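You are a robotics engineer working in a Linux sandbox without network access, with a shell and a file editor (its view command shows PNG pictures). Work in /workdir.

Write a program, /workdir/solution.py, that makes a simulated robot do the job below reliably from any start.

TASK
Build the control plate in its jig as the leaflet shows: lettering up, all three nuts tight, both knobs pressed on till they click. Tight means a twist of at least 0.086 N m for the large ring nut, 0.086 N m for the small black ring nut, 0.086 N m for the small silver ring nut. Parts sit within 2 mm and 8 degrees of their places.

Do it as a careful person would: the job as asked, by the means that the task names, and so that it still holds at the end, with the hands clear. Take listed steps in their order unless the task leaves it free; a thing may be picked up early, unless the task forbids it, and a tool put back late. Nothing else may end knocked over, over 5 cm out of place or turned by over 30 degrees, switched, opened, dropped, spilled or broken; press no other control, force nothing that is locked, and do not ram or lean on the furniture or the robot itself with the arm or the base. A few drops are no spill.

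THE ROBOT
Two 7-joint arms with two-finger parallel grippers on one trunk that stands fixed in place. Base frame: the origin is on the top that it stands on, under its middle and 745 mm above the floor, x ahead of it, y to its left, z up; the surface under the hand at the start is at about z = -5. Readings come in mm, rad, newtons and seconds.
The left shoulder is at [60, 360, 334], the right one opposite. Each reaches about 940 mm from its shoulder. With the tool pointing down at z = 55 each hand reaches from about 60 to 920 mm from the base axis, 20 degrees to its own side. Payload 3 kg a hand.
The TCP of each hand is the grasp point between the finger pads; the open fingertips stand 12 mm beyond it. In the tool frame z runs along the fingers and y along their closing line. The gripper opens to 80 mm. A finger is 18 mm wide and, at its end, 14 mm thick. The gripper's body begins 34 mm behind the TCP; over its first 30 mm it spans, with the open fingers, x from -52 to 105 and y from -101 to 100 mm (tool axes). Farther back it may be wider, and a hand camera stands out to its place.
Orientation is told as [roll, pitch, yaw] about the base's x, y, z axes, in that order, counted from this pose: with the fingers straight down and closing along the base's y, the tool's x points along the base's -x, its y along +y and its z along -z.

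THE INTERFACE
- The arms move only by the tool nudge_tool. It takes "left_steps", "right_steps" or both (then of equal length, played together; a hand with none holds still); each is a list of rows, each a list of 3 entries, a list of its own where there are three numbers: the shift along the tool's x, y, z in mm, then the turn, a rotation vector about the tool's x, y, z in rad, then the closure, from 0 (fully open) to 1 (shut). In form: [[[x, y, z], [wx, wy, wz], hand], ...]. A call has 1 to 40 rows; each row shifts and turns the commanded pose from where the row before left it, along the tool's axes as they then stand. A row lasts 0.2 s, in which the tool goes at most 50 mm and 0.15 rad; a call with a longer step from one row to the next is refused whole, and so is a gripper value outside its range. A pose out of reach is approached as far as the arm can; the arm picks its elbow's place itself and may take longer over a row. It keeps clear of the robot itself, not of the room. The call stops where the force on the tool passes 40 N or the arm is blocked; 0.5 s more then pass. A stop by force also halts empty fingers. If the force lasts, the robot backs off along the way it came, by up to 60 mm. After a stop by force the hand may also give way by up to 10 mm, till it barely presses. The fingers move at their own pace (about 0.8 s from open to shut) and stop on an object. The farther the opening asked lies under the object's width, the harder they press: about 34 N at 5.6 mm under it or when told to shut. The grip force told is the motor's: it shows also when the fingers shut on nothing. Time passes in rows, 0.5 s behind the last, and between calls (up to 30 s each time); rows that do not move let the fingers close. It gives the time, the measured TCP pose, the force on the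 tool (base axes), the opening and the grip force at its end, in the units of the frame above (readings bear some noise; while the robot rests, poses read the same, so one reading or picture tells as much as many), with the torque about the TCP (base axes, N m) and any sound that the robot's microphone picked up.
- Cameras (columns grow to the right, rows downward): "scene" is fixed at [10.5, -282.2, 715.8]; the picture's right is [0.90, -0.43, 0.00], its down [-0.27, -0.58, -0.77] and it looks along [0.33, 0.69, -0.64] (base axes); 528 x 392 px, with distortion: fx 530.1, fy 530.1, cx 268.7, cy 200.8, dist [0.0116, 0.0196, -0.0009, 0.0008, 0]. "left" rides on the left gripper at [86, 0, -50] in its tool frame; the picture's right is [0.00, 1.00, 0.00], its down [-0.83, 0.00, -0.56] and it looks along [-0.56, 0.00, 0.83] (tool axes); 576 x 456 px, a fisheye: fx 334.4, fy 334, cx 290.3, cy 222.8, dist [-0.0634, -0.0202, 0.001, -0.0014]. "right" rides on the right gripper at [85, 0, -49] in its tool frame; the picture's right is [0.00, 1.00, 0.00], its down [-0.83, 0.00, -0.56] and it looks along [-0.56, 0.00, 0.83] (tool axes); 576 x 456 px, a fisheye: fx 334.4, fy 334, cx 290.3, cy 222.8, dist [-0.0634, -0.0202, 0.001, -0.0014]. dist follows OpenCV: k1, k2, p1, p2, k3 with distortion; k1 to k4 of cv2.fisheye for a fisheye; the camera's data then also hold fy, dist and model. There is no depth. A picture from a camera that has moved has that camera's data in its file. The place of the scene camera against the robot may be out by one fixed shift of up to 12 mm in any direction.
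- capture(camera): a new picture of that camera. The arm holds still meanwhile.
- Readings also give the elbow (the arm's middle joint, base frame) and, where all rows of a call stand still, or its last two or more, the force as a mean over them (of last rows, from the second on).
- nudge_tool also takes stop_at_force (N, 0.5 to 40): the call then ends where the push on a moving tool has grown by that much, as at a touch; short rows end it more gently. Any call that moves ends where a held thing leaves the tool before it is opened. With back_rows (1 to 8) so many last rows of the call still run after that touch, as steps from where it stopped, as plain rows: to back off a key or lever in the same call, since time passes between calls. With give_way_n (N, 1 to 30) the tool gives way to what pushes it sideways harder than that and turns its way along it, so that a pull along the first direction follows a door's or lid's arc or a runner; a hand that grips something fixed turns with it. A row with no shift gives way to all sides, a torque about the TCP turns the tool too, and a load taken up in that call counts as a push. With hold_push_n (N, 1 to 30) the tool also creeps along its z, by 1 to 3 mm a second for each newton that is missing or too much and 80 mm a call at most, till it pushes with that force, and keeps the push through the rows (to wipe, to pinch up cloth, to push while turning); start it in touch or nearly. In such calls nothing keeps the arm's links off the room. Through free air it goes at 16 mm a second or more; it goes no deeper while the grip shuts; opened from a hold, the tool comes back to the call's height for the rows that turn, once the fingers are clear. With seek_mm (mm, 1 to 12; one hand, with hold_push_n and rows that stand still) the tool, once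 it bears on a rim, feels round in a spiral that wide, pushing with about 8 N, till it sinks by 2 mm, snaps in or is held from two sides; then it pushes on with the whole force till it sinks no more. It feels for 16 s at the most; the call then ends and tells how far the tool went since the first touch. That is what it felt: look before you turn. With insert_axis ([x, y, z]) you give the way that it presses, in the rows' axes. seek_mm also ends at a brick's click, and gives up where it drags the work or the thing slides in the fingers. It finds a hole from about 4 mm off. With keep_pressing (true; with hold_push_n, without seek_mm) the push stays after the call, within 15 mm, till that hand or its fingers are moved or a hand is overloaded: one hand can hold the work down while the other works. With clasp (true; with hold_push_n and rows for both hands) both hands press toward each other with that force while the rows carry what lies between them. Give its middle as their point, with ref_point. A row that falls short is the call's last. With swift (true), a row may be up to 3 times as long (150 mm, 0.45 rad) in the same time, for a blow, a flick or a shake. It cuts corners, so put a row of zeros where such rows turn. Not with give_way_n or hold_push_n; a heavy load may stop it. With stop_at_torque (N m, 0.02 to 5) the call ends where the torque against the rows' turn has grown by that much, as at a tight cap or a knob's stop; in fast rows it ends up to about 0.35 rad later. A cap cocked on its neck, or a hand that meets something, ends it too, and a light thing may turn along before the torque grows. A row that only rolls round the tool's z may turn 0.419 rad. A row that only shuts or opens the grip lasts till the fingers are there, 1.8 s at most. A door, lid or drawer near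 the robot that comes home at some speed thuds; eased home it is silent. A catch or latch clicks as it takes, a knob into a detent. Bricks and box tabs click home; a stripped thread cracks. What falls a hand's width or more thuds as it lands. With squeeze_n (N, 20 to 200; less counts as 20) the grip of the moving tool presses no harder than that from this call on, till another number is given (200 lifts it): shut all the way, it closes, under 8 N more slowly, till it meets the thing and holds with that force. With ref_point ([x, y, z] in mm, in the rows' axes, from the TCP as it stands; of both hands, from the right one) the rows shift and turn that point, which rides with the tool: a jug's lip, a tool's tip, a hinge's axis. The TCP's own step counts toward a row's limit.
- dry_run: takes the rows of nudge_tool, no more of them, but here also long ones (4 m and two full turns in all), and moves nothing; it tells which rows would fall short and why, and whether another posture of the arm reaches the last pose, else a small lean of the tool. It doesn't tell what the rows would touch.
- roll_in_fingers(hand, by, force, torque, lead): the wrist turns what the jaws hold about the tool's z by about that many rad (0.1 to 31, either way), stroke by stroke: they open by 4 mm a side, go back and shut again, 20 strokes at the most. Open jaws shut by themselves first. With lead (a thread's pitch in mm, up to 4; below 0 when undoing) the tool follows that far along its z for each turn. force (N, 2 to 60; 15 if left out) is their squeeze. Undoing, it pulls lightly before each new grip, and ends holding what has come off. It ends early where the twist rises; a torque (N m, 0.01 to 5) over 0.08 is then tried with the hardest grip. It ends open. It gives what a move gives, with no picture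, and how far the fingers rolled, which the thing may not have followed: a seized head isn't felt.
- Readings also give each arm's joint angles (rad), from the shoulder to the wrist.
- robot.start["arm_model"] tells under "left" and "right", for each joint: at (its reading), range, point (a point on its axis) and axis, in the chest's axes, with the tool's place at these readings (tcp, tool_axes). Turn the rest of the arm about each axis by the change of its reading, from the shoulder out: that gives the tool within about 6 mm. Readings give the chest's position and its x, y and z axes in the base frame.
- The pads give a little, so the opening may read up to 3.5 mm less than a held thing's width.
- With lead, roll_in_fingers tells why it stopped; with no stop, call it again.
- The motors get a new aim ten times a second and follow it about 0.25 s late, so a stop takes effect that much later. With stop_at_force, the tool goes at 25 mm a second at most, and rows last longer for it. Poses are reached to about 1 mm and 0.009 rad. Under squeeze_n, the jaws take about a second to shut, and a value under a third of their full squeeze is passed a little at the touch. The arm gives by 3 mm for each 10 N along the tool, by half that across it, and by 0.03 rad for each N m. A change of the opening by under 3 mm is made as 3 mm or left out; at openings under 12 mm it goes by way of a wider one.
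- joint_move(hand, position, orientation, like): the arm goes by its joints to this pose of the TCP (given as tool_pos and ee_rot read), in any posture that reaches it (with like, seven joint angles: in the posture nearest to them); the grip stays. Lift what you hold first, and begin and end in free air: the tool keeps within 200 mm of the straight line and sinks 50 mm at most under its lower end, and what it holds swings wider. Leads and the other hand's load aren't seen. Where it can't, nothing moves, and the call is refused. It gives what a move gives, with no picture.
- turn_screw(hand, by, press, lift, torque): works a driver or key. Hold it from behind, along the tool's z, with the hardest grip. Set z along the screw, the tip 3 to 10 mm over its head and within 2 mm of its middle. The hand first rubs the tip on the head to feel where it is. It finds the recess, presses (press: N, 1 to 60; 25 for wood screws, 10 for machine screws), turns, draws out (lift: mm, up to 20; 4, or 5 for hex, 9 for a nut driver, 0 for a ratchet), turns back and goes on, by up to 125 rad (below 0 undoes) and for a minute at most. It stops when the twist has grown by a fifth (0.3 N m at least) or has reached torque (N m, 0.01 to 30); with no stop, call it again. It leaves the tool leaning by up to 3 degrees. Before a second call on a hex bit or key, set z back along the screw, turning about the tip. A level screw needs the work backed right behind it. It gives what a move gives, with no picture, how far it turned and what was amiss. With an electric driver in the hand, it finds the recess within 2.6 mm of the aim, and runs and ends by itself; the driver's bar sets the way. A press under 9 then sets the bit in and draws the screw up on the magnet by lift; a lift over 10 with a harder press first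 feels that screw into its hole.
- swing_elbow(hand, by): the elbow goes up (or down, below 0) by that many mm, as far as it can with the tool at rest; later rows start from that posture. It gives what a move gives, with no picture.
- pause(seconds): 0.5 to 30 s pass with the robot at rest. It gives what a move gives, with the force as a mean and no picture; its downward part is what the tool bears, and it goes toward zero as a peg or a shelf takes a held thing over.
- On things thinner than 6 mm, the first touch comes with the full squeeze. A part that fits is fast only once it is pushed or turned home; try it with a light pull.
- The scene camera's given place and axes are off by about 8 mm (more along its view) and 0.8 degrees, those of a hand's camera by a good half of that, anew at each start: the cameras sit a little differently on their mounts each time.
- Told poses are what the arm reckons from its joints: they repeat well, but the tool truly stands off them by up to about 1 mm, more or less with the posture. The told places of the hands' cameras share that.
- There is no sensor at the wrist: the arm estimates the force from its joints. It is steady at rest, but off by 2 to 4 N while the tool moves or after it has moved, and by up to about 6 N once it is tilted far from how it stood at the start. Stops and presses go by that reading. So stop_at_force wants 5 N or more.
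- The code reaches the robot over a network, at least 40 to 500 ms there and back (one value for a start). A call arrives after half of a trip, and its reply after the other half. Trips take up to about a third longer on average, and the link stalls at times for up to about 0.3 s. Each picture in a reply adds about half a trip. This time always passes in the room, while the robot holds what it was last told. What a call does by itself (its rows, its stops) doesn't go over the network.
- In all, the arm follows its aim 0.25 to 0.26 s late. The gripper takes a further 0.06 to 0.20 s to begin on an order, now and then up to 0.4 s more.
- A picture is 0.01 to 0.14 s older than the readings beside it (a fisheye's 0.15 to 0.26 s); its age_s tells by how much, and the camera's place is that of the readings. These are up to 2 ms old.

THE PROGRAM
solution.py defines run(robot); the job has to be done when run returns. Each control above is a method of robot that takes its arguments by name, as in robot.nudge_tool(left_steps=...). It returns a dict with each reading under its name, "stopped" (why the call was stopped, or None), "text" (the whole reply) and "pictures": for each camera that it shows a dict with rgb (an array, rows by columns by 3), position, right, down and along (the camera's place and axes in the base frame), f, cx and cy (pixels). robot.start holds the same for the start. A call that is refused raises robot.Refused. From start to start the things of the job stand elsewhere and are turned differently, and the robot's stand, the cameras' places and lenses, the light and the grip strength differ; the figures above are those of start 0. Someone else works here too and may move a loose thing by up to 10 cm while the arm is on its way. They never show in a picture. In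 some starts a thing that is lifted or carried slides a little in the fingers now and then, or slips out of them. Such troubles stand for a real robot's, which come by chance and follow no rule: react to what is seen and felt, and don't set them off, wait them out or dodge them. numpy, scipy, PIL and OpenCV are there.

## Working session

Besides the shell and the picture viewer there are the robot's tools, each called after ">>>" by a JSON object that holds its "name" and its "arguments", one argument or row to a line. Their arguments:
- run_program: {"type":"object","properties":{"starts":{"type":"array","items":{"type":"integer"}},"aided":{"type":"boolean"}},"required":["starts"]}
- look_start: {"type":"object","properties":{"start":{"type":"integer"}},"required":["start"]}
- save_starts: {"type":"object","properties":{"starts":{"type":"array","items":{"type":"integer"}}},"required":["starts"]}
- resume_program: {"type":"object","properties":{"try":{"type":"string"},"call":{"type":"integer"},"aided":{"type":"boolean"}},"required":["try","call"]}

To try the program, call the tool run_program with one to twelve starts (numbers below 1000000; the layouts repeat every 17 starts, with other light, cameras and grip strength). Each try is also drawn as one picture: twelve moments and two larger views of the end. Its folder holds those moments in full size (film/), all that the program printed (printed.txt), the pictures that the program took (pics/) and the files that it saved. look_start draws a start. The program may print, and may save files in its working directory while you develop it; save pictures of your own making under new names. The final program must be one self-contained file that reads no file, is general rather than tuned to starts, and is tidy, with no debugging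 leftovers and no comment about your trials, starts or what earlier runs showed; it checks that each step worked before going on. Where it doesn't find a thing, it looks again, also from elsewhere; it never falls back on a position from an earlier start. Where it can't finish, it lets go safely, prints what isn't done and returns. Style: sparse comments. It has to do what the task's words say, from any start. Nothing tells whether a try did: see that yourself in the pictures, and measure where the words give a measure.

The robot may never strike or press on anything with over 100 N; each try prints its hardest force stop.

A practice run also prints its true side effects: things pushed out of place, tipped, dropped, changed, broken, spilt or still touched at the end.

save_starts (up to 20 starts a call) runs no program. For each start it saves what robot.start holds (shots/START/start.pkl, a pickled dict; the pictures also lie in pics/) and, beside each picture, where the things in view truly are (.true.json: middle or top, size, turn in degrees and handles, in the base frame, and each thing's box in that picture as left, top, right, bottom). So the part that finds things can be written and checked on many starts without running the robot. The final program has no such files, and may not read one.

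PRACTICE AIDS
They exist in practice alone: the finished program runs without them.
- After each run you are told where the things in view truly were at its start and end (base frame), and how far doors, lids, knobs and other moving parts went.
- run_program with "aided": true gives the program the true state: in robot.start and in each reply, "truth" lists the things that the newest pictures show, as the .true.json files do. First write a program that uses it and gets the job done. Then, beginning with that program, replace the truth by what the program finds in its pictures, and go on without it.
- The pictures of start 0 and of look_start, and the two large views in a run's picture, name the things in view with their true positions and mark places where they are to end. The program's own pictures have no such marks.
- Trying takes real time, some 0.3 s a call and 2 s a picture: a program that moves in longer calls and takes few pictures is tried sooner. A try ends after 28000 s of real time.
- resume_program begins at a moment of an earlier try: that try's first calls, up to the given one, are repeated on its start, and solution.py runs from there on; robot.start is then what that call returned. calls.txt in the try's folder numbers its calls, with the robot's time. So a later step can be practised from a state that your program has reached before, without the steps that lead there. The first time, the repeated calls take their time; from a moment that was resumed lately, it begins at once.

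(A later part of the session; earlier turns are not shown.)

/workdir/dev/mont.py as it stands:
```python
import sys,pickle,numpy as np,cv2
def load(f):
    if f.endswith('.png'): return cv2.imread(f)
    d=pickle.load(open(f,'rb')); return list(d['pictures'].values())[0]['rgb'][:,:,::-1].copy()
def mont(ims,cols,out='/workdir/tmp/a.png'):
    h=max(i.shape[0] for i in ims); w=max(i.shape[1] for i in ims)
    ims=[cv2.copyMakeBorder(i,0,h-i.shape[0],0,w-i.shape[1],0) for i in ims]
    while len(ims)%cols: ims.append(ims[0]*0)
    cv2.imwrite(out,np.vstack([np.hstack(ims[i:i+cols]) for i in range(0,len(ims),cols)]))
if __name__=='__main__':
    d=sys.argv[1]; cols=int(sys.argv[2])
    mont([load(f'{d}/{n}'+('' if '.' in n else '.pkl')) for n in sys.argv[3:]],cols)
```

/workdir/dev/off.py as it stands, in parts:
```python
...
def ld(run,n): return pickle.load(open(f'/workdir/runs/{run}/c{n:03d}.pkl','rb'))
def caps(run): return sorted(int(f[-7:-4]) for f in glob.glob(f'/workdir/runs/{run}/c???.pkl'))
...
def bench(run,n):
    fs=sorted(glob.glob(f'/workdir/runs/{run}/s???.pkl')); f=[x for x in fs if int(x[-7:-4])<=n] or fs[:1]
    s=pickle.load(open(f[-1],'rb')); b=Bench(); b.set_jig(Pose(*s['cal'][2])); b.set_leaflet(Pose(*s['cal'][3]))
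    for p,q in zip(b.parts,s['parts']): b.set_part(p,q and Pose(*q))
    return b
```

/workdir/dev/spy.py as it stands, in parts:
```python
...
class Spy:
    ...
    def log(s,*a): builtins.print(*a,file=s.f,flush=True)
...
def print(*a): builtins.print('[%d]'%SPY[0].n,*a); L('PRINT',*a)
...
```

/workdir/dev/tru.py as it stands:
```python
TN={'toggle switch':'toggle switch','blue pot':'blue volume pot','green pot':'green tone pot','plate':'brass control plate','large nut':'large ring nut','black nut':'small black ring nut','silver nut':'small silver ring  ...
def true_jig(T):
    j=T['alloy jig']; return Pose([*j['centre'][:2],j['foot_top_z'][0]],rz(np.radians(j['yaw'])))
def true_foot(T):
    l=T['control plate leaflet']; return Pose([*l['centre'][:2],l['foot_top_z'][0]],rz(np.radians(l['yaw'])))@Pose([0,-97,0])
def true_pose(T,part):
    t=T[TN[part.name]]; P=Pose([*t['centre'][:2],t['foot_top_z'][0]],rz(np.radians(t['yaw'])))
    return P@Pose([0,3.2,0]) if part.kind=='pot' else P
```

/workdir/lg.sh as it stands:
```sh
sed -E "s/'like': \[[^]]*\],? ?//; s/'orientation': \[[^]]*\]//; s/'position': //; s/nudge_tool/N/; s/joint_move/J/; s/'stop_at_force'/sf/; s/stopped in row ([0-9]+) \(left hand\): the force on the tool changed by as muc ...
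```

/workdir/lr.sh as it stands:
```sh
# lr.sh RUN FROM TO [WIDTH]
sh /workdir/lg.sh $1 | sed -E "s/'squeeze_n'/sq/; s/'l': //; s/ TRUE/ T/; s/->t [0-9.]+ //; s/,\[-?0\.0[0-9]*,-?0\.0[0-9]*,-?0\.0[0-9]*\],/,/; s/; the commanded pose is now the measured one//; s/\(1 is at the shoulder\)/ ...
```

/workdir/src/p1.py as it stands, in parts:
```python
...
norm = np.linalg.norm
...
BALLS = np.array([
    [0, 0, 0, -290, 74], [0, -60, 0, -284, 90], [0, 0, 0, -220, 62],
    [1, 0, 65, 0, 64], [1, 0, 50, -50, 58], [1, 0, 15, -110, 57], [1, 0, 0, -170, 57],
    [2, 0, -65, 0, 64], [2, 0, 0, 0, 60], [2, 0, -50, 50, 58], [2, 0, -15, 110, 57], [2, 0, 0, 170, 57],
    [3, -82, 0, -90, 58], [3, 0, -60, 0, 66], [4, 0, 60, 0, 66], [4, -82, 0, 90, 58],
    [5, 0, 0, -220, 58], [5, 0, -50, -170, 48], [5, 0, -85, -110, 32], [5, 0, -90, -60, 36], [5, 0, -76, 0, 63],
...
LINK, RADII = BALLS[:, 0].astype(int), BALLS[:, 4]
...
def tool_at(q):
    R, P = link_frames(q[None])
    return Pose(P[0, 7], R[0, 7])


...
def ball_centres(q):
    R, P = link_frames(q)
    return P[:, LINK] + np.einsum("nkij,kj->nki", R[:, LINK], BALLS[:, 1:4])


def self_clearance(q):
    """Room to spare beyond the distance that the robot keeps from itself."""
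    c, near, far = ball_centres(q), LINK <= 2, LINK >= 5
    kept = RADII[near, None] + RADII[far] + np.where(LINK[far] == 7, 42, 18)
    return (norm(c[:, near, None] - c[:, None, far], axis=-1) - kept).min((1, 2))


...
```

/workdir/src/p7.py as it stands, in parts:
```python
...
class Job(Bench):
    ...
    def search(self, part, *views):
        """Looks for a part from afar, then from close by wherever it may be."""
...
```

```bash
cd /workdir && sh lr.sh 027_start30 70 200 250 | sed 's/head pan,tilt: \[[^]]*\]//' | head -130
```

```text
71 N {sf: 15,(4,[0.0,0.0,-14.0],1.0)} p [241.8,207.6,48.7] [0.0,0.002,2.943] F [-0.4,0.0,-0.7] T 0.0 w 12.5 0.1 q [0.32,0.28,0.63,2.77,2.28,-0.22,1.58]
72 J {[242.187,207.836,48.731],} p [242.2,207.8,48.6] [0.0,0.004,2.943] F [-0.4,0.1,0.7] T 0.05 w 6.4 26.7 q [0.39,0.28,0.52,2.74,2.41,-0.21,1.41]
74 N {sf: 15,(5,[5.9,-10.5,-14.0],[-0.001,-0.002,0.434],1.0)} p [251.5,215.9,63.3] [-0.002,0.004,2.513] F [0.6,-0.1,-0.7] T 0.08 w 6.4 27.0 q [0.07,0.27,0.8,2.75,2.35,-0.28,0.99]
76 N {sf: 15,(4,[1.2,-11.1,0.2],[-0.002,-0.002,0.407],1.0)} p [259.3,222.0,62.0] [0.003,-0.003,2.098] F [-2.5,-0.9,0.8] T 0.09 w 6.4 27.4 q [-0.08,0.31,0.93,2.76,2.23,-0.31,0.67]
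78 N {sf: 15,(4,[-3.6,-11.2,-0.3],[0.0,0.001,0.403],1.0)} p [265.8,229.3,62.0] [0.016,0.009,1.704] F [-12.3,-4.2,3.7] T 0.15 w 6.7 27.9 q [-0.26,0.35,1.05,2.78,2.13,-0.34,0.32]
80 N {sf: 15,(4,[-8.7,-12.3,-0.9],[0.011,-0.012,0.441],1.0)} p [278.9,238.4,63.1] [0.005,-0.011,1.258] F [-11.3,0.8,3.5] T 0.01 w 6.4 27.9 q [-0.34,0.4,1.11,2.78,2.01,-0.4,-0.05]
82 N {sf: 15,(4,[-9.9,-4.6,0.2],[0.001,0.004,0.403],1.0)} p [290.8,245.1,64.1] [-0.002,-0.005,0.858] F [-1.6,0.2,1.5] T 0.18 w 6.4 26.7 q [-0.42,0.42,1.13,2.78,1.98,-0.42,-0.48]
84 N {sf: 15,(4,[-8.4,2.0,1.4],[-0.005,0.006,0.406],1.0)} p [295.7,252.5,62.7] [0.0,-0.003,0.447] F [-0.7,0.2,0.2] T 0.18 w 6.4 27.0 q [-0.45,0.43,1.13,2.77,1.98,-0.42,-0.92]
86 N {sf: 15,(4,[-10.5,4.1,-0.0],[-0.002,0.001,0.404],1.0)} p [304.7,259.1,62.6] [0.007,0.0,0.045] F [-1.6,0.2,0.9] T 0.14 w 6.4 26.5 q [-0.46,0.44,1.09,2.74,2.0,-0.44,-1.4]
88 N {sf: 15,(1,[-0.0,0.1,2.3],1.0)} p [304.7,259.4,60.5] [0.007,0.002,0.047] F [-1.5,0.3,1.3] T 0.16 w 6.4 26.8 q [-0.44,0.44,1.08,2.74,1.99,-0.43,-1.39]
90 N {sq: 25,(2,[0,0,0],[0,0,0],1.0)} p [304.8,259.4,60.5] [0.007,0.0,0.047] F [-1.7,0.0,1.3] T 0.17 w 6.4 27.1 q [-0.44,0.44,1.08,2.74,1.99,-0.43,-1.39]
92 N {sf: 15,(8,[0.0,0.2,-28.0],1.0)} p [304.7,259.7,88.6] [0.007,0.0,0.047] F [0.4,1.0,-0.4] T 0.03 w 6.4 26.6 q [-0.62,0.4,1.24,2.71,2.2,-0.48,-1.61]
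94 N {sf: 15,(11,[-26.6,34.3,0.2],1.0)} p [329.6,294.4,88.3] [0.007,0.0,0.047] F [0.7,0.2,0.0] T 0.08 w 6.4 26.9 q [-0.72,0.42,1.18,2.66,2.22,-0.5,-1.81]
96 N {sf: 15,(11,[-7.8,42.1,0.2],1.0)} p [335.4,336.8,88.2] [0.007,0.0,0.047] F [-0.1,-0.6,0.4] T 0.06 w 6.4 26.3 q [-0.89,0.42,1.2,2.67,2.2,-0.5,-1.94]
97 J {[315.741,376.274,88.454],} p [316.1,376.2,88.7] [0.007,0.0,0.047] F [0.2,-0.7,1.9] T 0.05 w 6.4 26.8 q [-0.96,0.3,1.11,2.7,2.38,-0.41,-2.25]
99 N {sf: 15,(11,[25.1,33.7,0.3],1.0)} p [289.1,408.7,89.1] [0.007,0.0,0.045] F [1.5,-0.4,0.1] T 0.1 w 6.4 27.8 q [-1.18,0.25,1.2,2.77,2.42,-0.37,-2.4]
101 N {sf: 15,(11,[-0.1,-0.3,42.1],1.0)} p [288.7,409.9,47.0] [0.007,0.0,0.045] F [0.5,0.4,1.9] T 0.23 w 6.4 27.0 q [-0.65,0.28,0.74,2.83,2.05,-0.22,-1.95]
102 N {sf: 7,(38,[-0.0,-0.3,45.0],1.0)} p [289.3,409.2,29.4] [0.007,0.0,0.048] F [1.3,0.2,0.3] T 0.18 w 6.4 26.9 q [-0.15,0.28,0.26,2.83,2.02,-0.09,-1.87] TOUCH 17
103 N {sq: 200,(2,[0,0,0],[0,0,0],0.76)} p [289.3,409.2,29.4] [0.007,0.0,0.048] F [1.2,0.3,0.6] T 0.2 w 19.5 0.1 q [-0.15,0.28,0.26,2.83,2.02,-0.09,-1.87]
105 N {sf: 15,(8,[0.0,0.0,-30.0],0.76)} p [288.4,409.3,58.8] [0.007,0.0,0.048] F [1.3,0.1,-0.8] T 0.01 w 19.5 0.0 q [-0.86,0.28,0.93,2.82,2.13,-0.28,-2.06]
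   ## PRINT Trying again: the blue pot has slipped.
108 N {sf: 15,(10,[0.0,0.3,-39.6],0.76)} p [289.1,408.6,98.9] [0.007,0.0,0.045] F [-0.5,0.9,-0.7] T 0.13 w 19.5 0.0 q [-1.31,0.24,1.31,2.76,2.47,-0.4,-2.47]
109 N {sq: 200,(2,[0,0,0],[0,0,0],0.0)} p [289.1,408.6,98.7] [0.007,0.0,0.047] F [-0.7,1.0,-0.7] T 0.13 w 80.0 0.0 q [-1.31,0.24,1.31,2.76,2.47,-0.4,-2.47]
110 J {[331.254,409.2,159.137],} p [331.6,409.4,158.9] [-0.002,0.348,-0.003] F [0.0,0.2,0.1] T -0.01 w 80.0 0.0 q [-0.96,-0.45,0.9,2.86,0.35,0.97,-0.44]
112 N {sq: 200,(2,[0,0,0],[0,0,0],0.25)} p [331.9,409.2,158.8] [0.002,0.354,-0.002] F [-0.3,0.3,-0.1] T -0.02 w 60.2 0.0 q [-0.96,-0.45,0.91,2.85,0.35,0.97,-0.43]
113 J {[258.97,420.165,99.794],} p [258.8,420.5,99.3] [-0.004,-0.15,2.618] F [1.1,1.3,1.2] T 0.1 w 60.2 0.1 q [-0.87,0.18,0.84,2.74,2.63,-0.45,-0.08]
   ## seen blue pot c114 0.79 [248.5 417.2  14.8] yaw -95.9 tilt 90.0 T [270.0,415.0,19.0] y-96.0 t90 [7.0,31.0]
   ## PLAN blue pot cost 8.5 w 6.0 [ 0. -6. 46.] (294 412 21 y174 l-10) (282 175 72 y-117 l80) False [ 78. -23.  19.] tilt 0
115 N {sq: 200,(2,[0,0,0],[0,0,0],0.76)} p [258.7,420.4,99.3] [-0.004,-0.15,2.616] F [1.3,1.4,1.5] T 0.12 w 18.6 0.0 q [-0.87,0.18,0.84,2.74,2.63,-0.45,-0.08]
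116 J {[298.32,412.092,99.964],} p [298.0,412.4,100.0] [-0.002,-0.178,3.039] F [-0.7,0.5,1.4] T 0.1 w 18.6 0.1 q [-0.61,0.27,0.52,2.57,2.81,-0.54,0.11]
118 N {sf: 15,(15,[10.0,0.1,55.8],0.76)} p [299.1,411.8,43.8] [-0.002,-0.177,3.037] F [-0.1,1.2,1.5] T 0.21 w 18.6 0.1 q [-0.44,0.43,0.39,2.55,2.64,-0.42,0.3]
   ## seen blue pot c119 0.74 [247.3 417.2  14.7] yaw -96.3 tilt 90.0 T [270.0,415.0,19.0] y-96.0 t90 [7.0,31.0]
121 N {sf: 15,(1,[-1.5,0.4,0.5],0.76)} p [297.7,411.8,43.6] [0.002,-0.167,3.035] F [0.6,1.5,0.6] T 0.22 w 18.6 0.0 q [-0.45,0.42,0.4,2.56,2.65,-0.4,0.3]
123 N {sf: 7,(23,[-0.3,0.0,26.5],0.76)} p [293.9,412.7,20.8] [0.002,-0.167,3.035] F [0.9,1.3,1.5] T 0.16 w 18.6 0.1 q [-0.37,0.48,0.33,2.55,2.59,-0.34,0.37] TOUCH 21
124 N {(1,[-0.0,0.0,-0.3],0.76)} p [293.9,412.7,20.8] [0.002,-0.167,3.035] F [0.9,1.4,1.5] T 0.16 w 18.6 0.0 q [-0.37,0.48,0.33,2.55,2.59,-0.34,0.37]
125 N {sq: 25,(2,[0,0,0],[0,0,0],1.0)} p [293.7,411.8,20.7] [-0.002,-0.176,3.037] F [0.6,1.5,0.8] T 0.15 w 4.8 30.9 q [-0.36,0.49,0.32,2.55,2.59,-0.35,0.37]
127 N {sf: 15,(4,[-2.4,0.0,-13.8],1.0)} p [293.8,411.8,34.8] [-0.002,-0.176,3.037] F [0.0,1.9,-0.7] T 0.02 w 4.8 31.1 q [-0.41,0.45,0.37,2.56,2.62,-0.38,0.34]
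129 N {sf: 15,(6,[-3.6,-0.0,-20.7],1.0)} p [294.1,412.4,55.5] [-0.002,-0.176,3.037] F [0.8,1.2,-1.5] T -0.02 w 4.8 30.6 q [-0.49,0.39,0.43,2.57,2.67,-0.43,0.28]
131 N {sf: 15,(15,[14.6,41.4,-38.2],1.0)} p [310.3,367.8,90.0] [-0.002,-0.176,3.037] F [-0.7,2.3,0.3] T 0.11 w 4.8 30.6 q [-0.47,0.32,0.55,2.54,2.79,-0.53,0.28]
133 N {sf: 15,(12,[13.3,40.1,-17.2],1.0)} p [322.3,327.4,104.7] [-0.047,-0.105,3.082] F [0.6,0.6,-0.2] T 0.12 w 4.8 30.9 q [-0.32,0.26,0.57,2.54,2.81,-0.52,0.48]
134 J {[325.753,306.585,111.776],} p [326.0,306.9,111.9] [-0.187,0.192,-3.007] F [0.6,1.3,0.5] T 0.13 w 4.8 30.9 q [0.48,0.11,0.14,2.73,2.35,-0.4,1.52]
136 N {sf: 15,(6,[-3.5,20.7,-6.4],[0.17,0.307,-0.243],1.0)} p [326.4,284.7,111.8] [-0.303,0.548,-2.841] F [0.0,2.0,1.0] T 0.31 w 4.8 31.3 q [1.83,0.48,-0.85,2.71,2.43,-0.37,2.09]
   REFUSED J {[324.364,263.687,111.776],} it found no way there; nothing moved from [1.827,0.483,-0.848,2.707,2.429,-0.367,2.093]
138 N {sf: 15,(6,[-7.3,15.7,-11.9],[0.169,0.306,-0.246],1.0)} p [325.4,264.5,112.5] [-0.342,0.894,-2.663] F [-1.0,2.4,1.3] T 0.15 w 4.8 30.9 q [1.99,0.89,-0.89,2.51,2.84,-0.52,2.09]
141 N {sf: 15,(6,[17.2,-4.5,-12.6],1.0)} p [325.6,264.3,134.3] [-0.346,0.893,-2.669] F [0.1,2.1,0.8] T 0.19 w 4.8 30.8 q [2.03,0.83,-0.95,2.53,2.8,-0.55,2.08]
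142 N {sq: 25,(2,[0,0,0],[0,0,0],1.0)} p [325.6,264.3,134.2] [-0.346,0.895,-2.669] F [0.1,2.1,1.0] T 0.2 w 4.8 31.5 q [2.03,0.83,-0.95,2.53,2.8,-0.55,2.08]
143 N {sf: 7,(38,[-35.2,9.5,26.3],1.0)} p [326.8,266.9,106.6] [-0.358,0.89,-2.677] F [-0.8,0.5,2.3] T 0.43 w 4.8 30.5 q [1.97,0.91,-0.87,2.5,2.84,-0.51,2.09] out of reach,approached as far as the arm can: row 27 (row 27: joint 5,7 at its end ; short 
144 N {sq: 200,(2,[0,0,0],[0,0,0],0.78)} p [326.8,266.9,106.5] [-0.358,0.89,-2.677] F [-0.9,0.5,2.5] T 0.42 w 17.6 0.1 q [1.97,0.91,-0.87,2.5,2.84,-0.51,2.09]
145 dry {(3,[0.0,-0.0,-30.0],0.78)} would fall short: row 3 (row 3: joint 5,6,7 at its end ; short by 5.0 mm and 0.0 rad; another posture of the arm reaches the last pose)
147 N {sf: 15,(6,[0.0,0.0,-24.0],0.78)} p [314.9,250.8,120.6] [-0.358,0.89,-2.677] F [-0.7,2.2,1.2] T 0.27 w 17.6 0.1 q [2.02,0.86,-0.89,2.5,2.84,-0.58,2.09]
   ## PRINT Trying again: the arm finds no way to [282. 175. 135.].
148 N {sq: 200,(2,[0,0,0],[0,0,0],0.0)} p [314.9,251.0,120.4] [-0.358,0.89,-2.677] F [-0.7,2.2,1.1] T 0.27 w 80.0 0.0 q [2.02,0.86,-0.89,2.5,2.84,-0.58,2.09]
   ## PRINT Stopped: the blue pot is nowhere to be seen. Not fitted: blue pot,green pot,plate,large nut,black nut,silver nut,black knob,cream knob.
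   ## PRINT real 503 s
```

```bash
cd /workdir && sed -i 's/| awk -v a/| sed -E "s\/ ?head pan,tilt: \\[[^]]*\\]\/\/; s\/np.float64\/\/g" | awk -v a/' lr.sh && sh lr.sh 027_start17 470 492 330; echo; sh lr.sh 027_start17 522 540 330
```

```text
472 N {sf: 15,(1,[1.7,-0.6,-0.7],0.59)} p [336.6,203.2,52.4] [0.002,-0.002,-1.114] F [-1.0,-1.7,-0.7] T -0.1 w 33.0 0.0 q [-0.02,0.46,0.71,2.49,2.32,-0.41,-2.84] stops so far: 1
474 N {sf: 7,(20,[-0.1,-0.1,23.1],0.59)} p [336.4,202.7,28.6] [0.0,-0.002,-1.114] F [-0.8,0.7,1.3] T -0.02 w 33.0 0.2 q [0.1,0.5,0.61,2.49,2.23,-0.35,-2.73] stops so far: 1
475 N {sq: 25,(2,[0,0,0],[0,0,0],1.0)} p [336.5,202.7,28.6] [0.0,-0.002,-1.114] F [-0.8,0.7,1.4] T -0.01 w 18.9 20.0 q [0.1,0.5,0.6,2.49,2.23,-0.35,-2.73] stops so far: 1
477 N {sf: 15,(4,[-0.0,0.0,-14.0],1.0)} p [336.5,202.8,42.5] [0.0,-0.002,-1.114] F [1.3,-1.0,0.4] T -0.11 w 18.9 19.9 q [0.02,0.48,0.68,2.49,2.27,-0.39,-2.78] stops so far: 1
479 N {sf: 15,(2,[-0.0,0.0,-7.0],1.0)} p [336.8,203.3,49.5] [0.002,-0.002,-1.114] F [1.4,-0.8,-0.4] T -0.22 w 18.9 20.3 q [-0.02,0.47,0.71,2.49,2.29,-0.41,-2.81] stops so far: 1
481 N {sf: 15,(13,[42.9,13.0,-21.1],1.0)} p [333.6,218.2,56.8] [0.004,-0.003,-1.113] F [1.7,-1.1,-0.1] T -0.12 w 0.0 3.2 q [-0.06,0.43,0.71,2.52,2.35,-0.39,-2.89] stops so far: 1 stopped in row 5 (left hand): the held thing left the tool
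482 N {sq: 25,(2,[0,0,0],[0,0,0],1.0)} p [333.7,218.1,56.7] [0.004,-0.003,-1.113] F [1.6,-1.0,-0.3] T -0.13 w 0.0 3.1 q [-0.06,0.43,0.72,2.52,2.35,-0.39,-2.89] stops so far: 1
483 N {sq: 200,(2,[0,0,0],[0,0,0],0.84)} p [333.7,218.1,56.7] [0.004,-0.003,-1.113] F [1.7,-1.1,-0.3] T -0.12 w 13.0 0.0 q [-0.06,0.43,0.72,2.52,2.35,-0.39,-2.89] stops so far: 1
485 N {sf: 15,(8,[0.0,-0.0,-30.0],0.84)} p [333.0,218.3,87.1] [0.004,-0.003,-1.113] F [1.8,0.3,1.0] T -0.25 w 13.0 0.1 q [-0.22,0.38,0.87,2.52,2.46,-0.46,-3.02] stops so far: 1
   ## PRINT Trying again: a straight move was stopped.
488 N {sf: 15,(3,[-0.0,0.0,-11.8],0.84)} p [332.7,218.3,98.7] [0.004,-0.003,-1.113] F [0.2,0.4,0.8] T -0.24 w 13.0 0.2 q [-0.28,0.35,0.92,2.51,2.5,-0.49,-3.07] stops so far: 1
489 N {sq: 200,(2,[0,0,0],[0,0,0],0.0)} p [332.7,218.3,98.6] [0.004,-0.003,-1.113] F [0.2,0.4,0.8] T -0.23 w 80.1 0.0 q [-0.28,0.36,0.92,2.51,2.5,-0.49,-3.07] stops so far: 1
490 J {[375.654,218.1,159.171],} p [375.8,218.3,159.2] [-0.002,0.352,0.002] F [1.0,0.4,0.2] T -0.01 w 80.1 0.1 q [-0.41,-0.15,0.8,2.66,0.29,0.94,0.15] stops so far: 1
492 N {sq: 200,(2,[0,0,0],[0,0,0],0.25)} p [375.8,218.3,159.1] [-0.003,0.352,0.002] F [0.8,0.4,0.1] T -0.01 w 60.1 0.1 q [-0.41,-0.15,0.8,2.66,0.29,0.94,0.15] stops so far: 1

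522 N {sf: 6,(10,[0.0,0.0,11.0],1.0)} p [366.8,179.4,23.1] [-0.002,0.0,1.717] F [-0.1,-0.4,0.7] T 0.02 w 19.4 22.5 q [0.05,0.61,0.66,2.36,2.2,-0.45,0.09] stops so far: 1 TOUCH 10
   ## put black knob [0.0,-0.4,0.0,0.2,-0.2,0.0]
523 N {sq: 200,(2,[0,0,0],[0,0,0],0.59)} p [366.8,179.5,23.1] [-0.002,0.0,1.717] F [-0.2,-0.3,0.6] T 0.01 w 32.3 0.1 q [0.05,0.61,0.66,2.36,2.2,-0.45,0.09] stops so far: 1
525 N {sf: 15,(6,[-0.0,0.0,-23.7],0.59)} p [366.6,179.2,47.2] [-0.002,0.0,1.717] F [0.3,-1.3,0.9] T -0.36 w 32.3 0.0 q [-0.03,0.57,0.74,2.36,2.26,-0.5,0.02] stops so far: 1
   ## seen black knob c526 0.9 [368.6 170.8  16.2] yaw 97.6 tilt 89.9 T [367.0,179.0,17.0] y-172.0 t90 [4.0,29.0]
   ## PLAN black knob cost 5.6 w 19.5 [-6. -0. 14.] (366 185 22 y98 l40) (313 369 65 y131 l-50) True [ 0.  0. 44.] tilt 0
529 N {sf: 15,(13,[0.0,-0.1,-51.7],0.59)} p [365.6,179.1,98.8] [-0.002,0.0,1.717] F [0.4,-1.9,-0.1] T -0.24 w 32.3 0.1 q [-0.15,0.46,0.85,2.35,2.48,-0.58,-0.2] stops so far: 1
530 J {[300.364,-157.432,346.732],} p [300.8,-157.1,346.8] [1.106,-0.583,-2.818] F [-0.4,-0.4,-1.9] T -0.67 w 32.3 0.1 q [-0.47,0.54,1.48,2.58,-0.45,-0.5,-1.24] stops so far: 1
531 J {[364.313,199.323,101.597],} p [364.6,199.6,101.5] [-0.003,0.698,1.712] F [-1.0,-1.4,-1.1] T -0.18 w 32.3 0.1 q [-1.08,0.73,0.95,2.56,-2.55,-0.22,-2.26] stops so far: 1
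533 N {sf: 15,(16,[-39.4,0.2,47.3],0.59)} p [364.7,199.2,38.9] [-0.002,0.698,1.721] F [1.5,-2.5,-1.6] T -0.47 w 32.3 0.1 q [-1.03,0.94,0.79,2.52,-2.48,-0.09,-2.51] stops so far: 1
   ## seen black knob c534 0.81 [368.7 169.8  16.3] yaw 97.5 tilt 89.8 T [367.0,179.0,17.0] y-172.0 t90 [4.0,29.0]
536 N {sf: 7,(23,[1.0,0.2,26.6],0.59)} p [366.4,198.9,37.3] [-0.008,0.693,1.719] F [1.2,-2.6,-1.8] T -0.37 w 32.3 0.2 q [-1.03,0.95,0.79,2.52,-2.48,-0.08,-2.51] the left forearm leant on something,up to 44 N hardest press of base,trunk or arm so far: 43 N stops so far: 2 stopped in row 5 (left hand): the arm was blocked (forearm
538 N {sf: 15,(1,[2.0,2.0,-2.1],0.59)} p [364.3,198.5,39.9] [-0.001,0.7,1.714] F [1.7,-0.5,-1.9] T -0.59 w 32.3 0.1 q [-1.03,0.94,0.79,2.52,-2.48,-0.09,-2.51] the left forearm leant on something,up to 13 N hardest press of base,trunk or arm so far: 43 N stops so far: 2
   ## PRINT Trying again: the fingers met something beside the black knob.
```

```bash
cd /workdir && cat > tmp/t2.py <<'E'
exec(open('/workdir/dev/off.py').read())
for run in sorted(os.listdir('runs')):
    if not run[:3] in('023','026','027') or not os.path.isdir('runs/'+run): continue
    last={}
    for n in caps(run):
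        for t in ld(run,n)['truth'] or []:
            if not any(k in t['name'] for k in('nut','knob','pot','switch','brass')):
                c=np.array(t['centre'])
                if t['name'] in last and norm(c-last[t['name']][1])>3: print(run,t['name'],last[t['name']],n,c)
                last[t['name']]=(n,c)
print(list(last))
E
python3 tmp/t2.py
```

```text
027_start21 control plate leaflet (318, array([523., 388., 124.])) 335 [557. 393. 124.]
027_start30 alloy jig (66, array([304., 260.,  17.])) 89 [315. 261.  17.]
027_start30 control plate work board (66, array([304., 260.,   7.])) 89 [315. 261.   7.]
['control plate leaflet', 'alloy jig', 'control plate work board', 'black bobbin', 'bar magnet', 'cream bobbin', 'double-coil pickup leaflet', 'pickup base plate', 'humbucker work board', 'maple spacer']
```

```bash
cd /workdir && sh lr.sh 027_start21 318 336 330; grep "^536 " runs/027_start17/log.txt | cut -c300-900; grep -h "stops so far" runs/027_start17/log.txt | head -1 | cut -c1-700; grep -l "leant on" runs/*/log.txt
```

```text
320 N {sf: 15,(1,[-0.0,-0.2,2.4],0.66)} p [298.0,433.7,79.8] [0.0,0.002,2.882] F [0.3,-0.8,0.9] T 0.28 w 27.3 0.1 q [0.14,0.22,-0.56,2.66,-2.77,-0.32,-1.02]
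321 N {sf: 7,(17,[0.0,-0.1,20.0],0.66)} p [298.5,433.8,59.3] [0.0,0.002,2.882] F [0.0,-0.4,0.5] T 0.06 w 27.3 0.1 q [0.08,0.28,-0.54,2.68,-2.57,-0.26,-1.27]
322 N {sq: 25,(2,[0,0,0],[0,0,0],1.0)} p [298.5,433.9,59.3] [0.0,0.002,2.882] F [-0.1,-0.3,0.5] T 0.06 w 14.0 23.7 q [0.08,0.28,-0.54,2.68,-2.57,-0.26,-1.27]
323 N {'hold_push_n': 4,'ref_point': [0,0,0],(11,[0,0,0],[0.0,0.0,2.2],1.0)} p [297.7,433.6,59.0] [0.002,0.004,0.677] F [0.4,-0.6,4.5] T 0.07 w 14.0 23.3 q [-0.12,0.27,-0.26,2.64,-2.88,-0.26,-3.09]
324 roll_in_fingers {'by': 16.0,'force': 15,'torque': 0.12,'lead': 0.75} p [298.3,434.1,58.6] [0.005,0.009,0.49] F [-1.7,0.1,0.6] T 0.15 w 23.8 0.1 q [-0.11,0.28,-0.27,2.63,-2.88,-0.26,-3.27] fingers rolled: 15.882 strokes: 6
326 N {sf: 15,(5,[0.2,0.1,-20.0],0.7)} p [298.2,434.0,78.2] [0.005,0.009,0.49] F [1.0,-0.2,1.2] T 0.18 w 23.8 0.0 q [0.03,0.22,-0.4,2.64,-2.88,-0.32,-3.27]
329 N {sf: 15,(5,[0.2,0.1,-19.5],0.7)} p [298.5,434.0,98.3] [0.005,0.009,0.49] F [-0.6,0.9,-0.9] T -0.08 w 23.8 0.2 q [0.25,0.17,-0.63,2.65,-2.88,-0.38,-3.27]
330 N {sq: 200,(2,[0,0,0],[0,0,0],0.66)} p [298.5,433.9,98.3] [0.005,0.009,0.49] F [-0.7,0.9,-0.8] T -0.08 w 26.9 0.1 q [0.25,0.17,-0.63,2.65,-2.88,-0.38,-3.27]
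331 J {[445.76,524.687,251.679],} p [445.9,525.6,251.9] [-0.574,0.078,1.6] F [-0.1,-0.6,0.2] T 0.23 w 26.9 0.1 q [-0.39,-0.06,-0.37,2.47,-2.22,-0.51,-3.06]
332 J {[298.165,433.93,97.71],} p [298.2,434.0,98.0] [0.001,0.0,0.522] F [-0.8,-0.1,1.2] T 0.22 w 26.9 0.0 q [-1.31,0.27,1.2,2.71,2.46,-0.42,-2.11]
334 N {sf: 15,(5,[0.0,-0.0,16.1],0.66)} p [298.0,434.2,81.5] [0.001,0.002,0.52] F [-0.7,-0.9,1.3] T 0.39 w 26.9 0.1 q [-1.16,0.3,1.07,2.73,2.36,-0.38,-1.98]
   ## jig [1.0,0.9,-0.6,0.0,-0.0,0.3] 0.9
   ## over_seat black nut score 0.72 proud 3.1
   ## seen black nut c335 0.72 [298.4 432.8  44.9] yaw -90.9 tilt 0.2 T [296.0,433.0,48.0] y-151.0 t0 [45.0,51.0]
ess of base, trunk or arm so far: 43 N stops so far: 2 stopped in row 5 (left hand): the arm was blocked (forearm on something outside); the commanded pose is now the measured one
427 roll_in_fingers {'by': 16.0, 'force': 15, 'torque': 0.12, 'lead': 0.75} ->t 1050.4 p [324.3, 320.8, 66.0] [0.001, 0.056, -3.021] F [-1.0, -0.7, 0.0] T -0.23 w 0.0 7.2 q [-1.93, -0.53, 1.84, 2.84, -1.72, -0.51, -1.3] stops so far: 1 stopped: the arm was blocked; the commanded pose is now the measured one fingers rolled: 5.76 strokes: 3
runs/012_start10/log.txt
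runs/027_start17/log.txt
runs/027_start24/log.txt
```

```bash
cd /workdir && sh lr.sh 027_start17 418 447 300; cat > tmp/t3.py <<'E'
exec(open('/workdir/dev/off.py').read())
exec(open('/workdir/dev/tru.py').read())
def nearest(b,q,k=6):
    c=ball_centres(np.array([q]))[0]; out=[]
    for name,(cc,a,h) in b.room.boxes.items():
        d=np.abs((c-cc)@a)-h; dd=(norm(np.maximum(d,0),axis=-1)+np.minimum(d.max(-1),0))-RADII; dd[LINK<3]=999
        out.append((dd.min().round(),name,BALLS[dd.argmin()],c[dd.argmin()].round()))
    return sorted(out,key=first)[:k]
if __name__=='__main__':
    b=bench('027_start17',536)
    q=[-1.03,0.95,0.79,2.52,-2.48,-0.08,-2.51]
    for o in nearest(b,q): print(o)
    print(np.c_[BALLS[:,[0,4]],ball_centres(np.array([q]))[0]][12:26].round())
    b=bench('027_start21',330)
    T={t['name']:t for n in caps('027_start21')[:6] for t in ld('027_start21',n)['truth']}
    F=true_foot(T); print(b.foot.p,b.foot.yaw,F.p,F.yaw)
    Q=np.array([[0.25,0.17,-0.63,2.65,-2.88,-0.38,-3.27],[-0.39,-0.06,-0.37,2.47,-2.22,-0.51,-3.06],[-1.31,0.27,1.2,2.71,2.46,-0.42,-2.11]])
    for a,c in zip(Q,Q[1:]):
        for q in np.linspace(a,c,12): print(tool_at(q).p.round(),nearest(b,q,1))
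E
python3 tmp/t3.py
```

```text
418 J {[304.603,323.851,98.618],} p [304.3,324.0,98.5] [0.0,0.0,-1.313] F [0.4,-1.5,0.7] T 0.06 w 27.9 0.1 q [-1.8,-0.42,1.7,2.78,-2.16,-0.51,0.83]
420 N {sf: 15,(4,[-0.1,0.1,14.5],0.66)} p [304.6,323.5,84.6] [0.0,0.0,-1.313] F [0.2,0.2,0.0] T 0.07 w 27.9 0.1 q [-1.95,-0.38,1.85,2.78,-2.16,-0.44,0.82]
   ## jig [-1.3,-0.7,0.4,-0.0,0.0,-0.4] 0.88
   ## over_seat silver nut score 0.75 proud 5.1
   ## seen silver nut c421 0.75 [304.5 323.5  48.7] yaw -94.1 tilt 0.3 T [305.0,323.0,52.0] y142.0 t0 [49.0,55.0]
423 N {sf: 15,(1,[-0.2,-0.2,2.5],0.66)} p [304.8,323.4,81.5] [0.0,0.0,-1.304] F [0.4,0.7,1.5] T -0.05 w 27.9 0.0 q [-1.97,-0.38,1.87,2.78,-2.14,-0.43,0.81]
424 N {sf: 7,(17,[0.1,-0.1,19.9],0.66)} p [304.2,323.9,61.1] [0.0,0.0,-1.304] F [-1.1,1.3,0.0] T -0.03 w 27.9 0.1 q [-2.16,-0.38,2.04,2.8,-2.0,-0.37,0.64]
425 N {sq: 25,(2,[0,0,0],[0,0,0],1.0)} p [304.5,323.9,61.2] [0.0,0.0,-1.313] F [-1.6,1.5,0.9] T -0.04 w 13.9 20.2 q [-2.16,-0.37,2.05,2.8,-2.0,-0.37,0.63]
426 N {'hold_push_n': 4,'ref_point': [0,0,0],(11,[0,0,0],[0.0,0.0,2.2],1.0)} p [305.0,323.3,61.0] [0.002,0.0,2.772] F [-0.4,0.4,4.3] T -0.04 w 13.9 20.6 q [-2.55,-0.28,2.51,2.7,-2.5,-0.27,-1.02]
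427 roll_in_fingers {'by': 16.0,'force': 15,'torque': 0.12,'lead': 0.75} p [324.3,320.8,66.0] [0.001,0.056,-3.021] F [-1.0,-0.7,0.0] T -0.23 w 0.0 7.2 q [-1.93,-0.53,1.84,2.84,-1.72,-0.51,-1.3] stops so far: 1 stopped: the arm was blocked fingers rolled: 5.76 strokes: 3
429 N {sf: 15,(5,[1.1,0.0,-20.0],1.0)} p [323.1,320.6,86.4] [0.002,0.054,-3.021] F [-0.1,-1.1,-0.4] T -0.17 w 0.0 7.3 q [-1.86,-0.44,1.76,2.79,-1.98,-0.47,-1.05] stops so far: 1
432 N {sf: 15,(4,[0.7,0.0,-12.9],1.0)} p [323.2,321.0,98.8] [0.002,0.054,-3.021] F [0.4,-1.6,0.6] T -0.19 w 0.0 6.8 q [-1.81,-0.38,1.72,2.76,-2.15,-0.46,-0.87] stops so far: 1
433 N {sq: 200,(2,[0,0,0],[0,0,0],0.66)} p [323.3,321.1,98.7] [0.002,0.054,-3.021] F [0.4,-1.6,0.6] T -0.23 w 27.1 0.1 q [-1.81,-0.39,1.72,2.76,-2.15,-0.46,-0.87] stops so far: 1
434 J {[304.454,323.459,98.618],} p [304.5,323.3,99.0] [0.002,0.002,-3.138] F [-0.3,-0.8,0.6] T 0.0 w 27.1 0.0 q [-1.82,-0.38,1.73,2.77,-2.22,-0.48,-0.94] stops so far: 1
436 N {sf: 15,(4,[-0.0,-0.1,15.0],0.66)} p [304.2,323.4,83.8] [0.001,0.0,3.138] F [-1.6,-0.5,-0.2] T 0.05 w 27.1 0.0 q [-1.95,-0.38,1.85,2.78,-2.14,-0.44,-1.03] stops so far: 1
   ## jig [-1.7,0.1,0.7,0.0,0.0,-0.5] 0.8
   ## over_seat silver nut score 0.75 proud 4.2
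   ## seen silver nut c437 0.75 [305.1 323.5  48.2] yaw -94.2 tilt 0.2 T [304.0,323.0,51.0] y43.0 t0 [48.0,54.0]
439 N {sf: 15,(1,[0.8,-0.1,2.5],0.66)} p [305.3,323.8,80.8] [0.0,0.002,3.138] F [-0.4,-1.7,1.8] T -0.03 w 27.1 0.1 q [-1.98,-0.38,1.88,2.78,-2.13,-0.43,-1.05] stops so far: 1
440 N {sf: 7,(17,[-0.1,0.1,19.8],0.66)} p [305.4,323.8,60.7] [0.001,0.002,3.138] F [-1.3,0.3,-0.2] T 0.01 w 27.1 0.1 q [-2.16,-0.38,2.05,2.8,-1.99,-0.37,-1.21] stops so far: 1
441 N {sq: 25,(2,[0,0,0],[0,0,0],1.0)} p [305.4,323.7,60.7] [0.001,0.002,3.138] F [-1.3,0.2,0.0] T -0.02 w 14.1 20.5 q [-2.16,-0.38,2.05,2.8,-1.99,-0.37,-1.21] stops so far: 1
442 N {'hold_push_n': 4,'ref_point': [0,0,0],(11,[0,0,0],[0.0,0.0,2.2],1.0)} p [304.6,323.0,60.2] [-0.002,-0.002,0.936] F [-2.5,-1.1,5.8] T -0.13 w 13.9 20.1 q [-2.58,-0.27,2.56,2.69,-2.54,-0.26,-2.79] stops so far: 1
443 roll_in_fingers {'by': 16.0,'force': 15,'torque': 0.12,'lead': 0.75} p [305.2,323.2,58.8] [0.002,0.0,0.047] F [0.4,-1.8,-0.7] T -0.14 w 22.9 0.0 q [-2.61,-0.28,2.59,2.68,-2.56,-0.26,-3.66] stops so far: 1 fingers rolled: 12.392 strokes: 8
445 N {sf: 15,(5,[0.0,0.0,-20.0],0.71)} p [304.6,323.1,79.1] [0.0,0.0,0.047] F [0.3,-1.4,-2.5] T -0.25 w 22.9 0.0 q [-2.44,-0.23,2.45,2.68,-2.67,-0.32,-3.52] stops so far: 1
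(np.float64(-10.0), ('toggle switch', 'stem'), array([  5.,   0., -76.,   0.,  63.]), array([322., 415., 122.]))
(np.float64(8.0), ('blue pot', 'stem'), array([  5.,   0., -76.,   0.,  63.]), array([322., 415., 122.]))
(np.float64(8.0), ('large nut', 'body'), array([  5.,   0., -76.,   0.,  63.]), array([322., 415., 122.]))
(np.float64(11.0), 'wall', array([ 4.,  0., 60.,  0., 66.]), array([237., 622., 436.]))
(np.float64(15.0), ('plate', 'body'), array([  5.,   0., -76.,   0.,  63.]), array([322., 415., 122.]))
(np.float64(16.0), ('black nut', 'body'), array([  5.,   0., -76.,   0.,  63.]), array([322., 415., 122.]))
[[  3.  58. 155. 518. 465.]
 [  3.  66. 283. 536. 505.]
 [  4.  66. 237. 622. 436.]
 [  4.  58. 347. 560. 388.]
 [  5.  58. 358. 517. 328.]
 [  5.  48. 321. 505. 269.]
 [  5.  32. 299. 481. 207.]
 [  5.  36. 301. 454. 165.]
 [  5.  63. 322. 415. 122.]
 [  6.  54. 388. 391. 151.]
 [  6.  52. 341. 355. 228.]
 [  6.  48. 346. 319. 185.]
 [  7.  47. 352. 280. 137.]
 [  7.  32. 295. 268. 133.]]
[426.669 391.037  -8.29 ] -1.643899102401977 [426.236 394.766  -9.   ] -1.6406094968746698
[297. 434.  98.] [(np.float64(61.0), ('toggle switch', 'stem'), array([  7.,   0.,  36., -60.,  31.]), array([281., 466., 159.]))]
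[311. 434. 106.] [(np.float64(66.0), ('toggle switch', 'stem'), array([  7.,   0.,  36., -60.,  31.]), array([289., 466., 164.]))]
[325. 437. 115.] [(np.float64(71.0), ('toggle switch', 'stem'), array([  7.,   0.,  72., -60.,  31.]), array([275., 494., 168.]))]
[340. 440. 125.] [(np.float64(76.0), ('toggle switch', 'stem'), array([  7.,   0.,  72., -60.,  31.]), array([281., 494., 174.]))]
[355. 446. 136.] [(np.float64(83.0), ('toggle switch', 'stem'), array([  7.,   0.,  72., -60.,  31.]), array([289., 494., 182.]))]
[370. 453. 148.] [(np.float64(83.0), 'leaflet', array([  7.,   0., -72., -60.,  31.]), array([416., 422., 224.]))]
[384. 461. 162.] [(np.float64(80.0), 'leaflet', array([  7.,   0., -72., -60.,  31.]), array([430., 437., 240.]))]
[398. 472. 177.] [(np.float64(78.0), 'leaflet', array([  7.,   0., -72., -60.,  31.]), array([442., 454., 258.]))]
[411. 483. 194.] [(np.float64(79.0), 'leaflet', array([  7.,   0., -72., -60.,  31.]), array([453., 473., 277.]))]
[423. 496. 212.] [(np.float64(78.0), 'wall', array([  5.,   0., -76.,   0.,  63.]), array([283., 613., 364.]))]
[434. 511. 231.] [(np.float64(72.0), 'wall', array([  5.,   0., -76.,   0.,  63.]), array([277., 620., 372.]))]
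[444. 526. 251.] [(np.float64(66.0), 'wall', array([  5.,   0., -76.,   0.,  63.]), array([272., 626., 381.]))]
[444. 526. 251.] [(np.float64(66.0), 'wall', array([  5.,   0., -76.,   0.,  63.]), array([272., 626., 381.]))]
[504. 509. 274.] [(np.float64(83.0), 'leaflet', array([  7.,   0., -36., -60.,  31.]), array([489., 530., 339.]))]
[552. 513. 295.] [(np.float64(64.0), 'leaflet', array([  7.,   0.,  36., -60.,  31.]), array([493., 485., 318.]))]
[583. 536. 307.] [(np.float64(46.0), 'leaflet', array([  7.,   0.,  72., -60.,  31.]), array([532., 461., 329.]))]
[594. 569. 306.] [(np.float64(43.0), 'leaflet', array([  7., -34.,   0., -56.,  22.]), array([532., 549., 310.]))]
[584. 604. 289.] [(np.float64(34.0), 'leaflet', array([  7., -34.,   0., -56.,  22.]), array([532., 565., 298.]))]
[553. 630. 258.] [(np.float64(36.0), 'leaflet', array([  7.,   0.,  36., -60.,  31.]), array([542., 595., 317.]))]
[507. 638. 217.] [(np.float64(38.0), 'wall', array([  7.,  91.,   0., -60.,  21.]), array([440., 692., 284.]))]
[451. 622. 173.] [(np.float64(66.0), 'leaflet', array([  7., -34.,   0., -56.,  22.]), array([455., 575., 219.]))]
[392. 581. 135.] [(np.float64(72.0), 'leaflet', array([  5.,   0., -76.,   0.,  63.]), array([450., 457., 329.]))]
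[339. 517. 108.] [(np.float64(68.0), ('toggle switch', 'stem'), array([  7.,   0., -36., -60.,  31.]), array([338., 470., 160.]))]
[298. 436.  99.] [(np.float64(61.0), ('toggle switch', 'stem'), array([  7.,   0.,  36., -60.,  31.]), array([280., 467., 159.]))]
```

```bash
cd /workdir && cat > tmp/t4.py <<'E'
exec(open('/workdir/dev/off.py').read())
D=[]
for f in sorted(glob.glob('runs/02[2367]*/log.txt')):
    prev=None;t=0
    for l in open(f):
        m=re.search(r" q (\[[^]]*\])",l)
        if not m: continue
        q=np.array(eval(m.group(1))); t1=float(re.search(r"->t ([0-9.]+)",l).group(1))
        if 'joint_move' in l and prev is not None:
            like=np.array(eval(re.search(r"'like': (\[[^]]*\])",l).group(1))); D.append((np.abs(like-q).max(),f[5:16],l.split()[0],prev,like,q,'stopped' in l,t1-t))
        prev=q;t=t1
e=np.array([d[0] for d in D if not d[6]]); print(len(D),np.percentile(e,[50,90,99,100]))
for d in sorted(D,key=first,reverse=True)[:14]: print(*d,self_clearance(np.array(d[4:6])).round())
E
python3 tmp/t4.py; grep -c REFUSED runs/027*/log.txt
```

```text
539 [0.034 0.1   0.253 0.393]
0.9850000000000001 023_start5/ 110 [ 0.88  0.1  -1.09  2.77 -2.87 -0.34 -0.35] [-0.465 -0.077 -0.182  2.974 -1.08  -0.062 -0.504] [ 0.52  0.02 -0.97  2.88 -1.86 -0.19 -0.41] True 2.799999999999983 [32. -8.]
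0.423 022_start12 48 [ 0.78  0.6  -1.2   2.6   1.96  0.23 -0.44] [ 0.509  0.187 -0.978  2.73   1.854 -0.127 -0.845] [ 0.79  0.61 -1.2   2.6   1.99  0.24 -0.46] True 0.7999999999999972 [ 89. 110.]
0.393 026_start26 19 [ 0.44 -0.12 -0.34  2.84 -0.07  0.73 -1.2 ] [ 1.373 -0.005 -0.763  2.725  0.017  0.57  -3.07 ] [ 0.98  0.   -0.37  2.72  0.03  0.58 -3.08] False 3.3999999999999986 [93. 94.]
0.324 023_start5/ 173 [-0.75 -0.05  0.14  2.79  0.17  0.53 -2.5 ] [-0.416  0.015 -0.193  2.763  0.138  0.504 -2.829] [-0.74  0.02  0.13  2.76  0.14  0.51 -2.83] False 1.400000000000034 [88. 89.]
0.311 026_start26 23 [ 0.27 -0.13 -0.12  2.99  1.85 -0.19 -1.6 ] [-0.221  0.026 -0.069  2.824  2.527 -0.288 -1.29 ] [ 0.08  0.04 -0.38  2.81  2.58 -0.28 -1.36] False 1.7000000000000028 [34. 23.]
0.297 026_start30 28 [ 0.5   0.12  0.16  2.67  2.7  -0.38 -2.28] [-0.117  0.04  -0.123  2.84   2.505 -0.282 -1.146] [ 0.15  0.04 -0.42  2.83  2.55 -0.27 -1.21] False 2.299999999999997 [24. 15.]
0.2799999999999999 026_start21 6 [-0.24 -0.25  0.28  2.28  0.08  1.7   0.  ] [-1.412  0.025  0.83   2.678  0.285  1.012  0.248] [-1.14  0.02  0.55  2.67  0.29  1.02  0.24] False 2.5999999999999996 [ 99. 101.]
0.272 027_start21 6 [-0.24 -0.25  0.28  2.28  0.08  1.7   0.  ] [-1.412  0.025  0.83   2.678  0.285  1.012  0.248] [-1.14  0.02  0.56  2.68  0.3   1.02  0.24] False 2.5999999999999996 [99. 99.]
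0.21799999999999997 022_start12 8 [-0.2  -0.24  0.25  2.28  0.07  1.7   0.01] [-0.688  0.037  0.177  2.713  0.354  0.953  0.248] [-0.47  0.04 -0.04  2.71  0.36  0.96  0.24] False 2.0 [95. 95.]
0.21199999999999986 023_start5/ 266 [-0.04  0.5   0.6   2.37 -0.46  1.83  0.1 ] [-1.132 -0.01   1.841  2.688  1.981  0.014 -0.711] [-0.92 -0.04  1.63  2.69  1.98  0.03 -0.69] False 4.599999999999966 [90. 92.]
0.207 023_start5/ 112 [ 0.3  -0.04 -1.08  2.84 -1.74 -0.15 -0.5 ] [-0.766  0.035  0.187  2.79  -0.021  0.317 -0.569] [-0.56  0.04 -0.02  2.79 -0.    0.32 -0.58] False 3.3000000000000114 [84. 84.]
0.20299999999999985 023_start5/ 225 [ 0.63 -0.06  0.2   2.93  0.04  0.28  0.45] [-0.075 -0.022  1.253  2.662 -0.3    0.244 -0.592] [ 0.12 -0.01  1.05  2.66 -0.34  0.24 -0.56] False 2.8000000000000114 [100. 101.]
0.19300000000000006 023_start12 216 [ 2.37 -0.44 -1.5   2.85  2.1  -0.39 -2.87] [ 2.501  0.03  -1.983  2.497  0.896  1.054 -1.084] [ 2.31  0.05 -1.79  2.5   0.92  1.07 -1.1 ] False 3.599999999999909 [122. 122.]
0.18199999999999994 026_start18 26 [-0.42 -0.27  0.45  2.28  0.11  1.71 -0.04] [-0.57   0.01   1.192  2.584  1.076  0.591 -1.527] [-0.39  0.    1.01  2.58  1.08  0.59 -1.52] False 3.0999999999999943 [112. 112.]
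runs/027_start17/log.txt:6
runs/027_start18/log.txt:0
runs/027_start21/log.txt:5
runs/027_start22/log.txt:26
runs/027_start24/log.txt:0
runs/027_start25/log.txt:5
runs/027_start26/log.txt:2
runs/027_start30/log.txt:1
```

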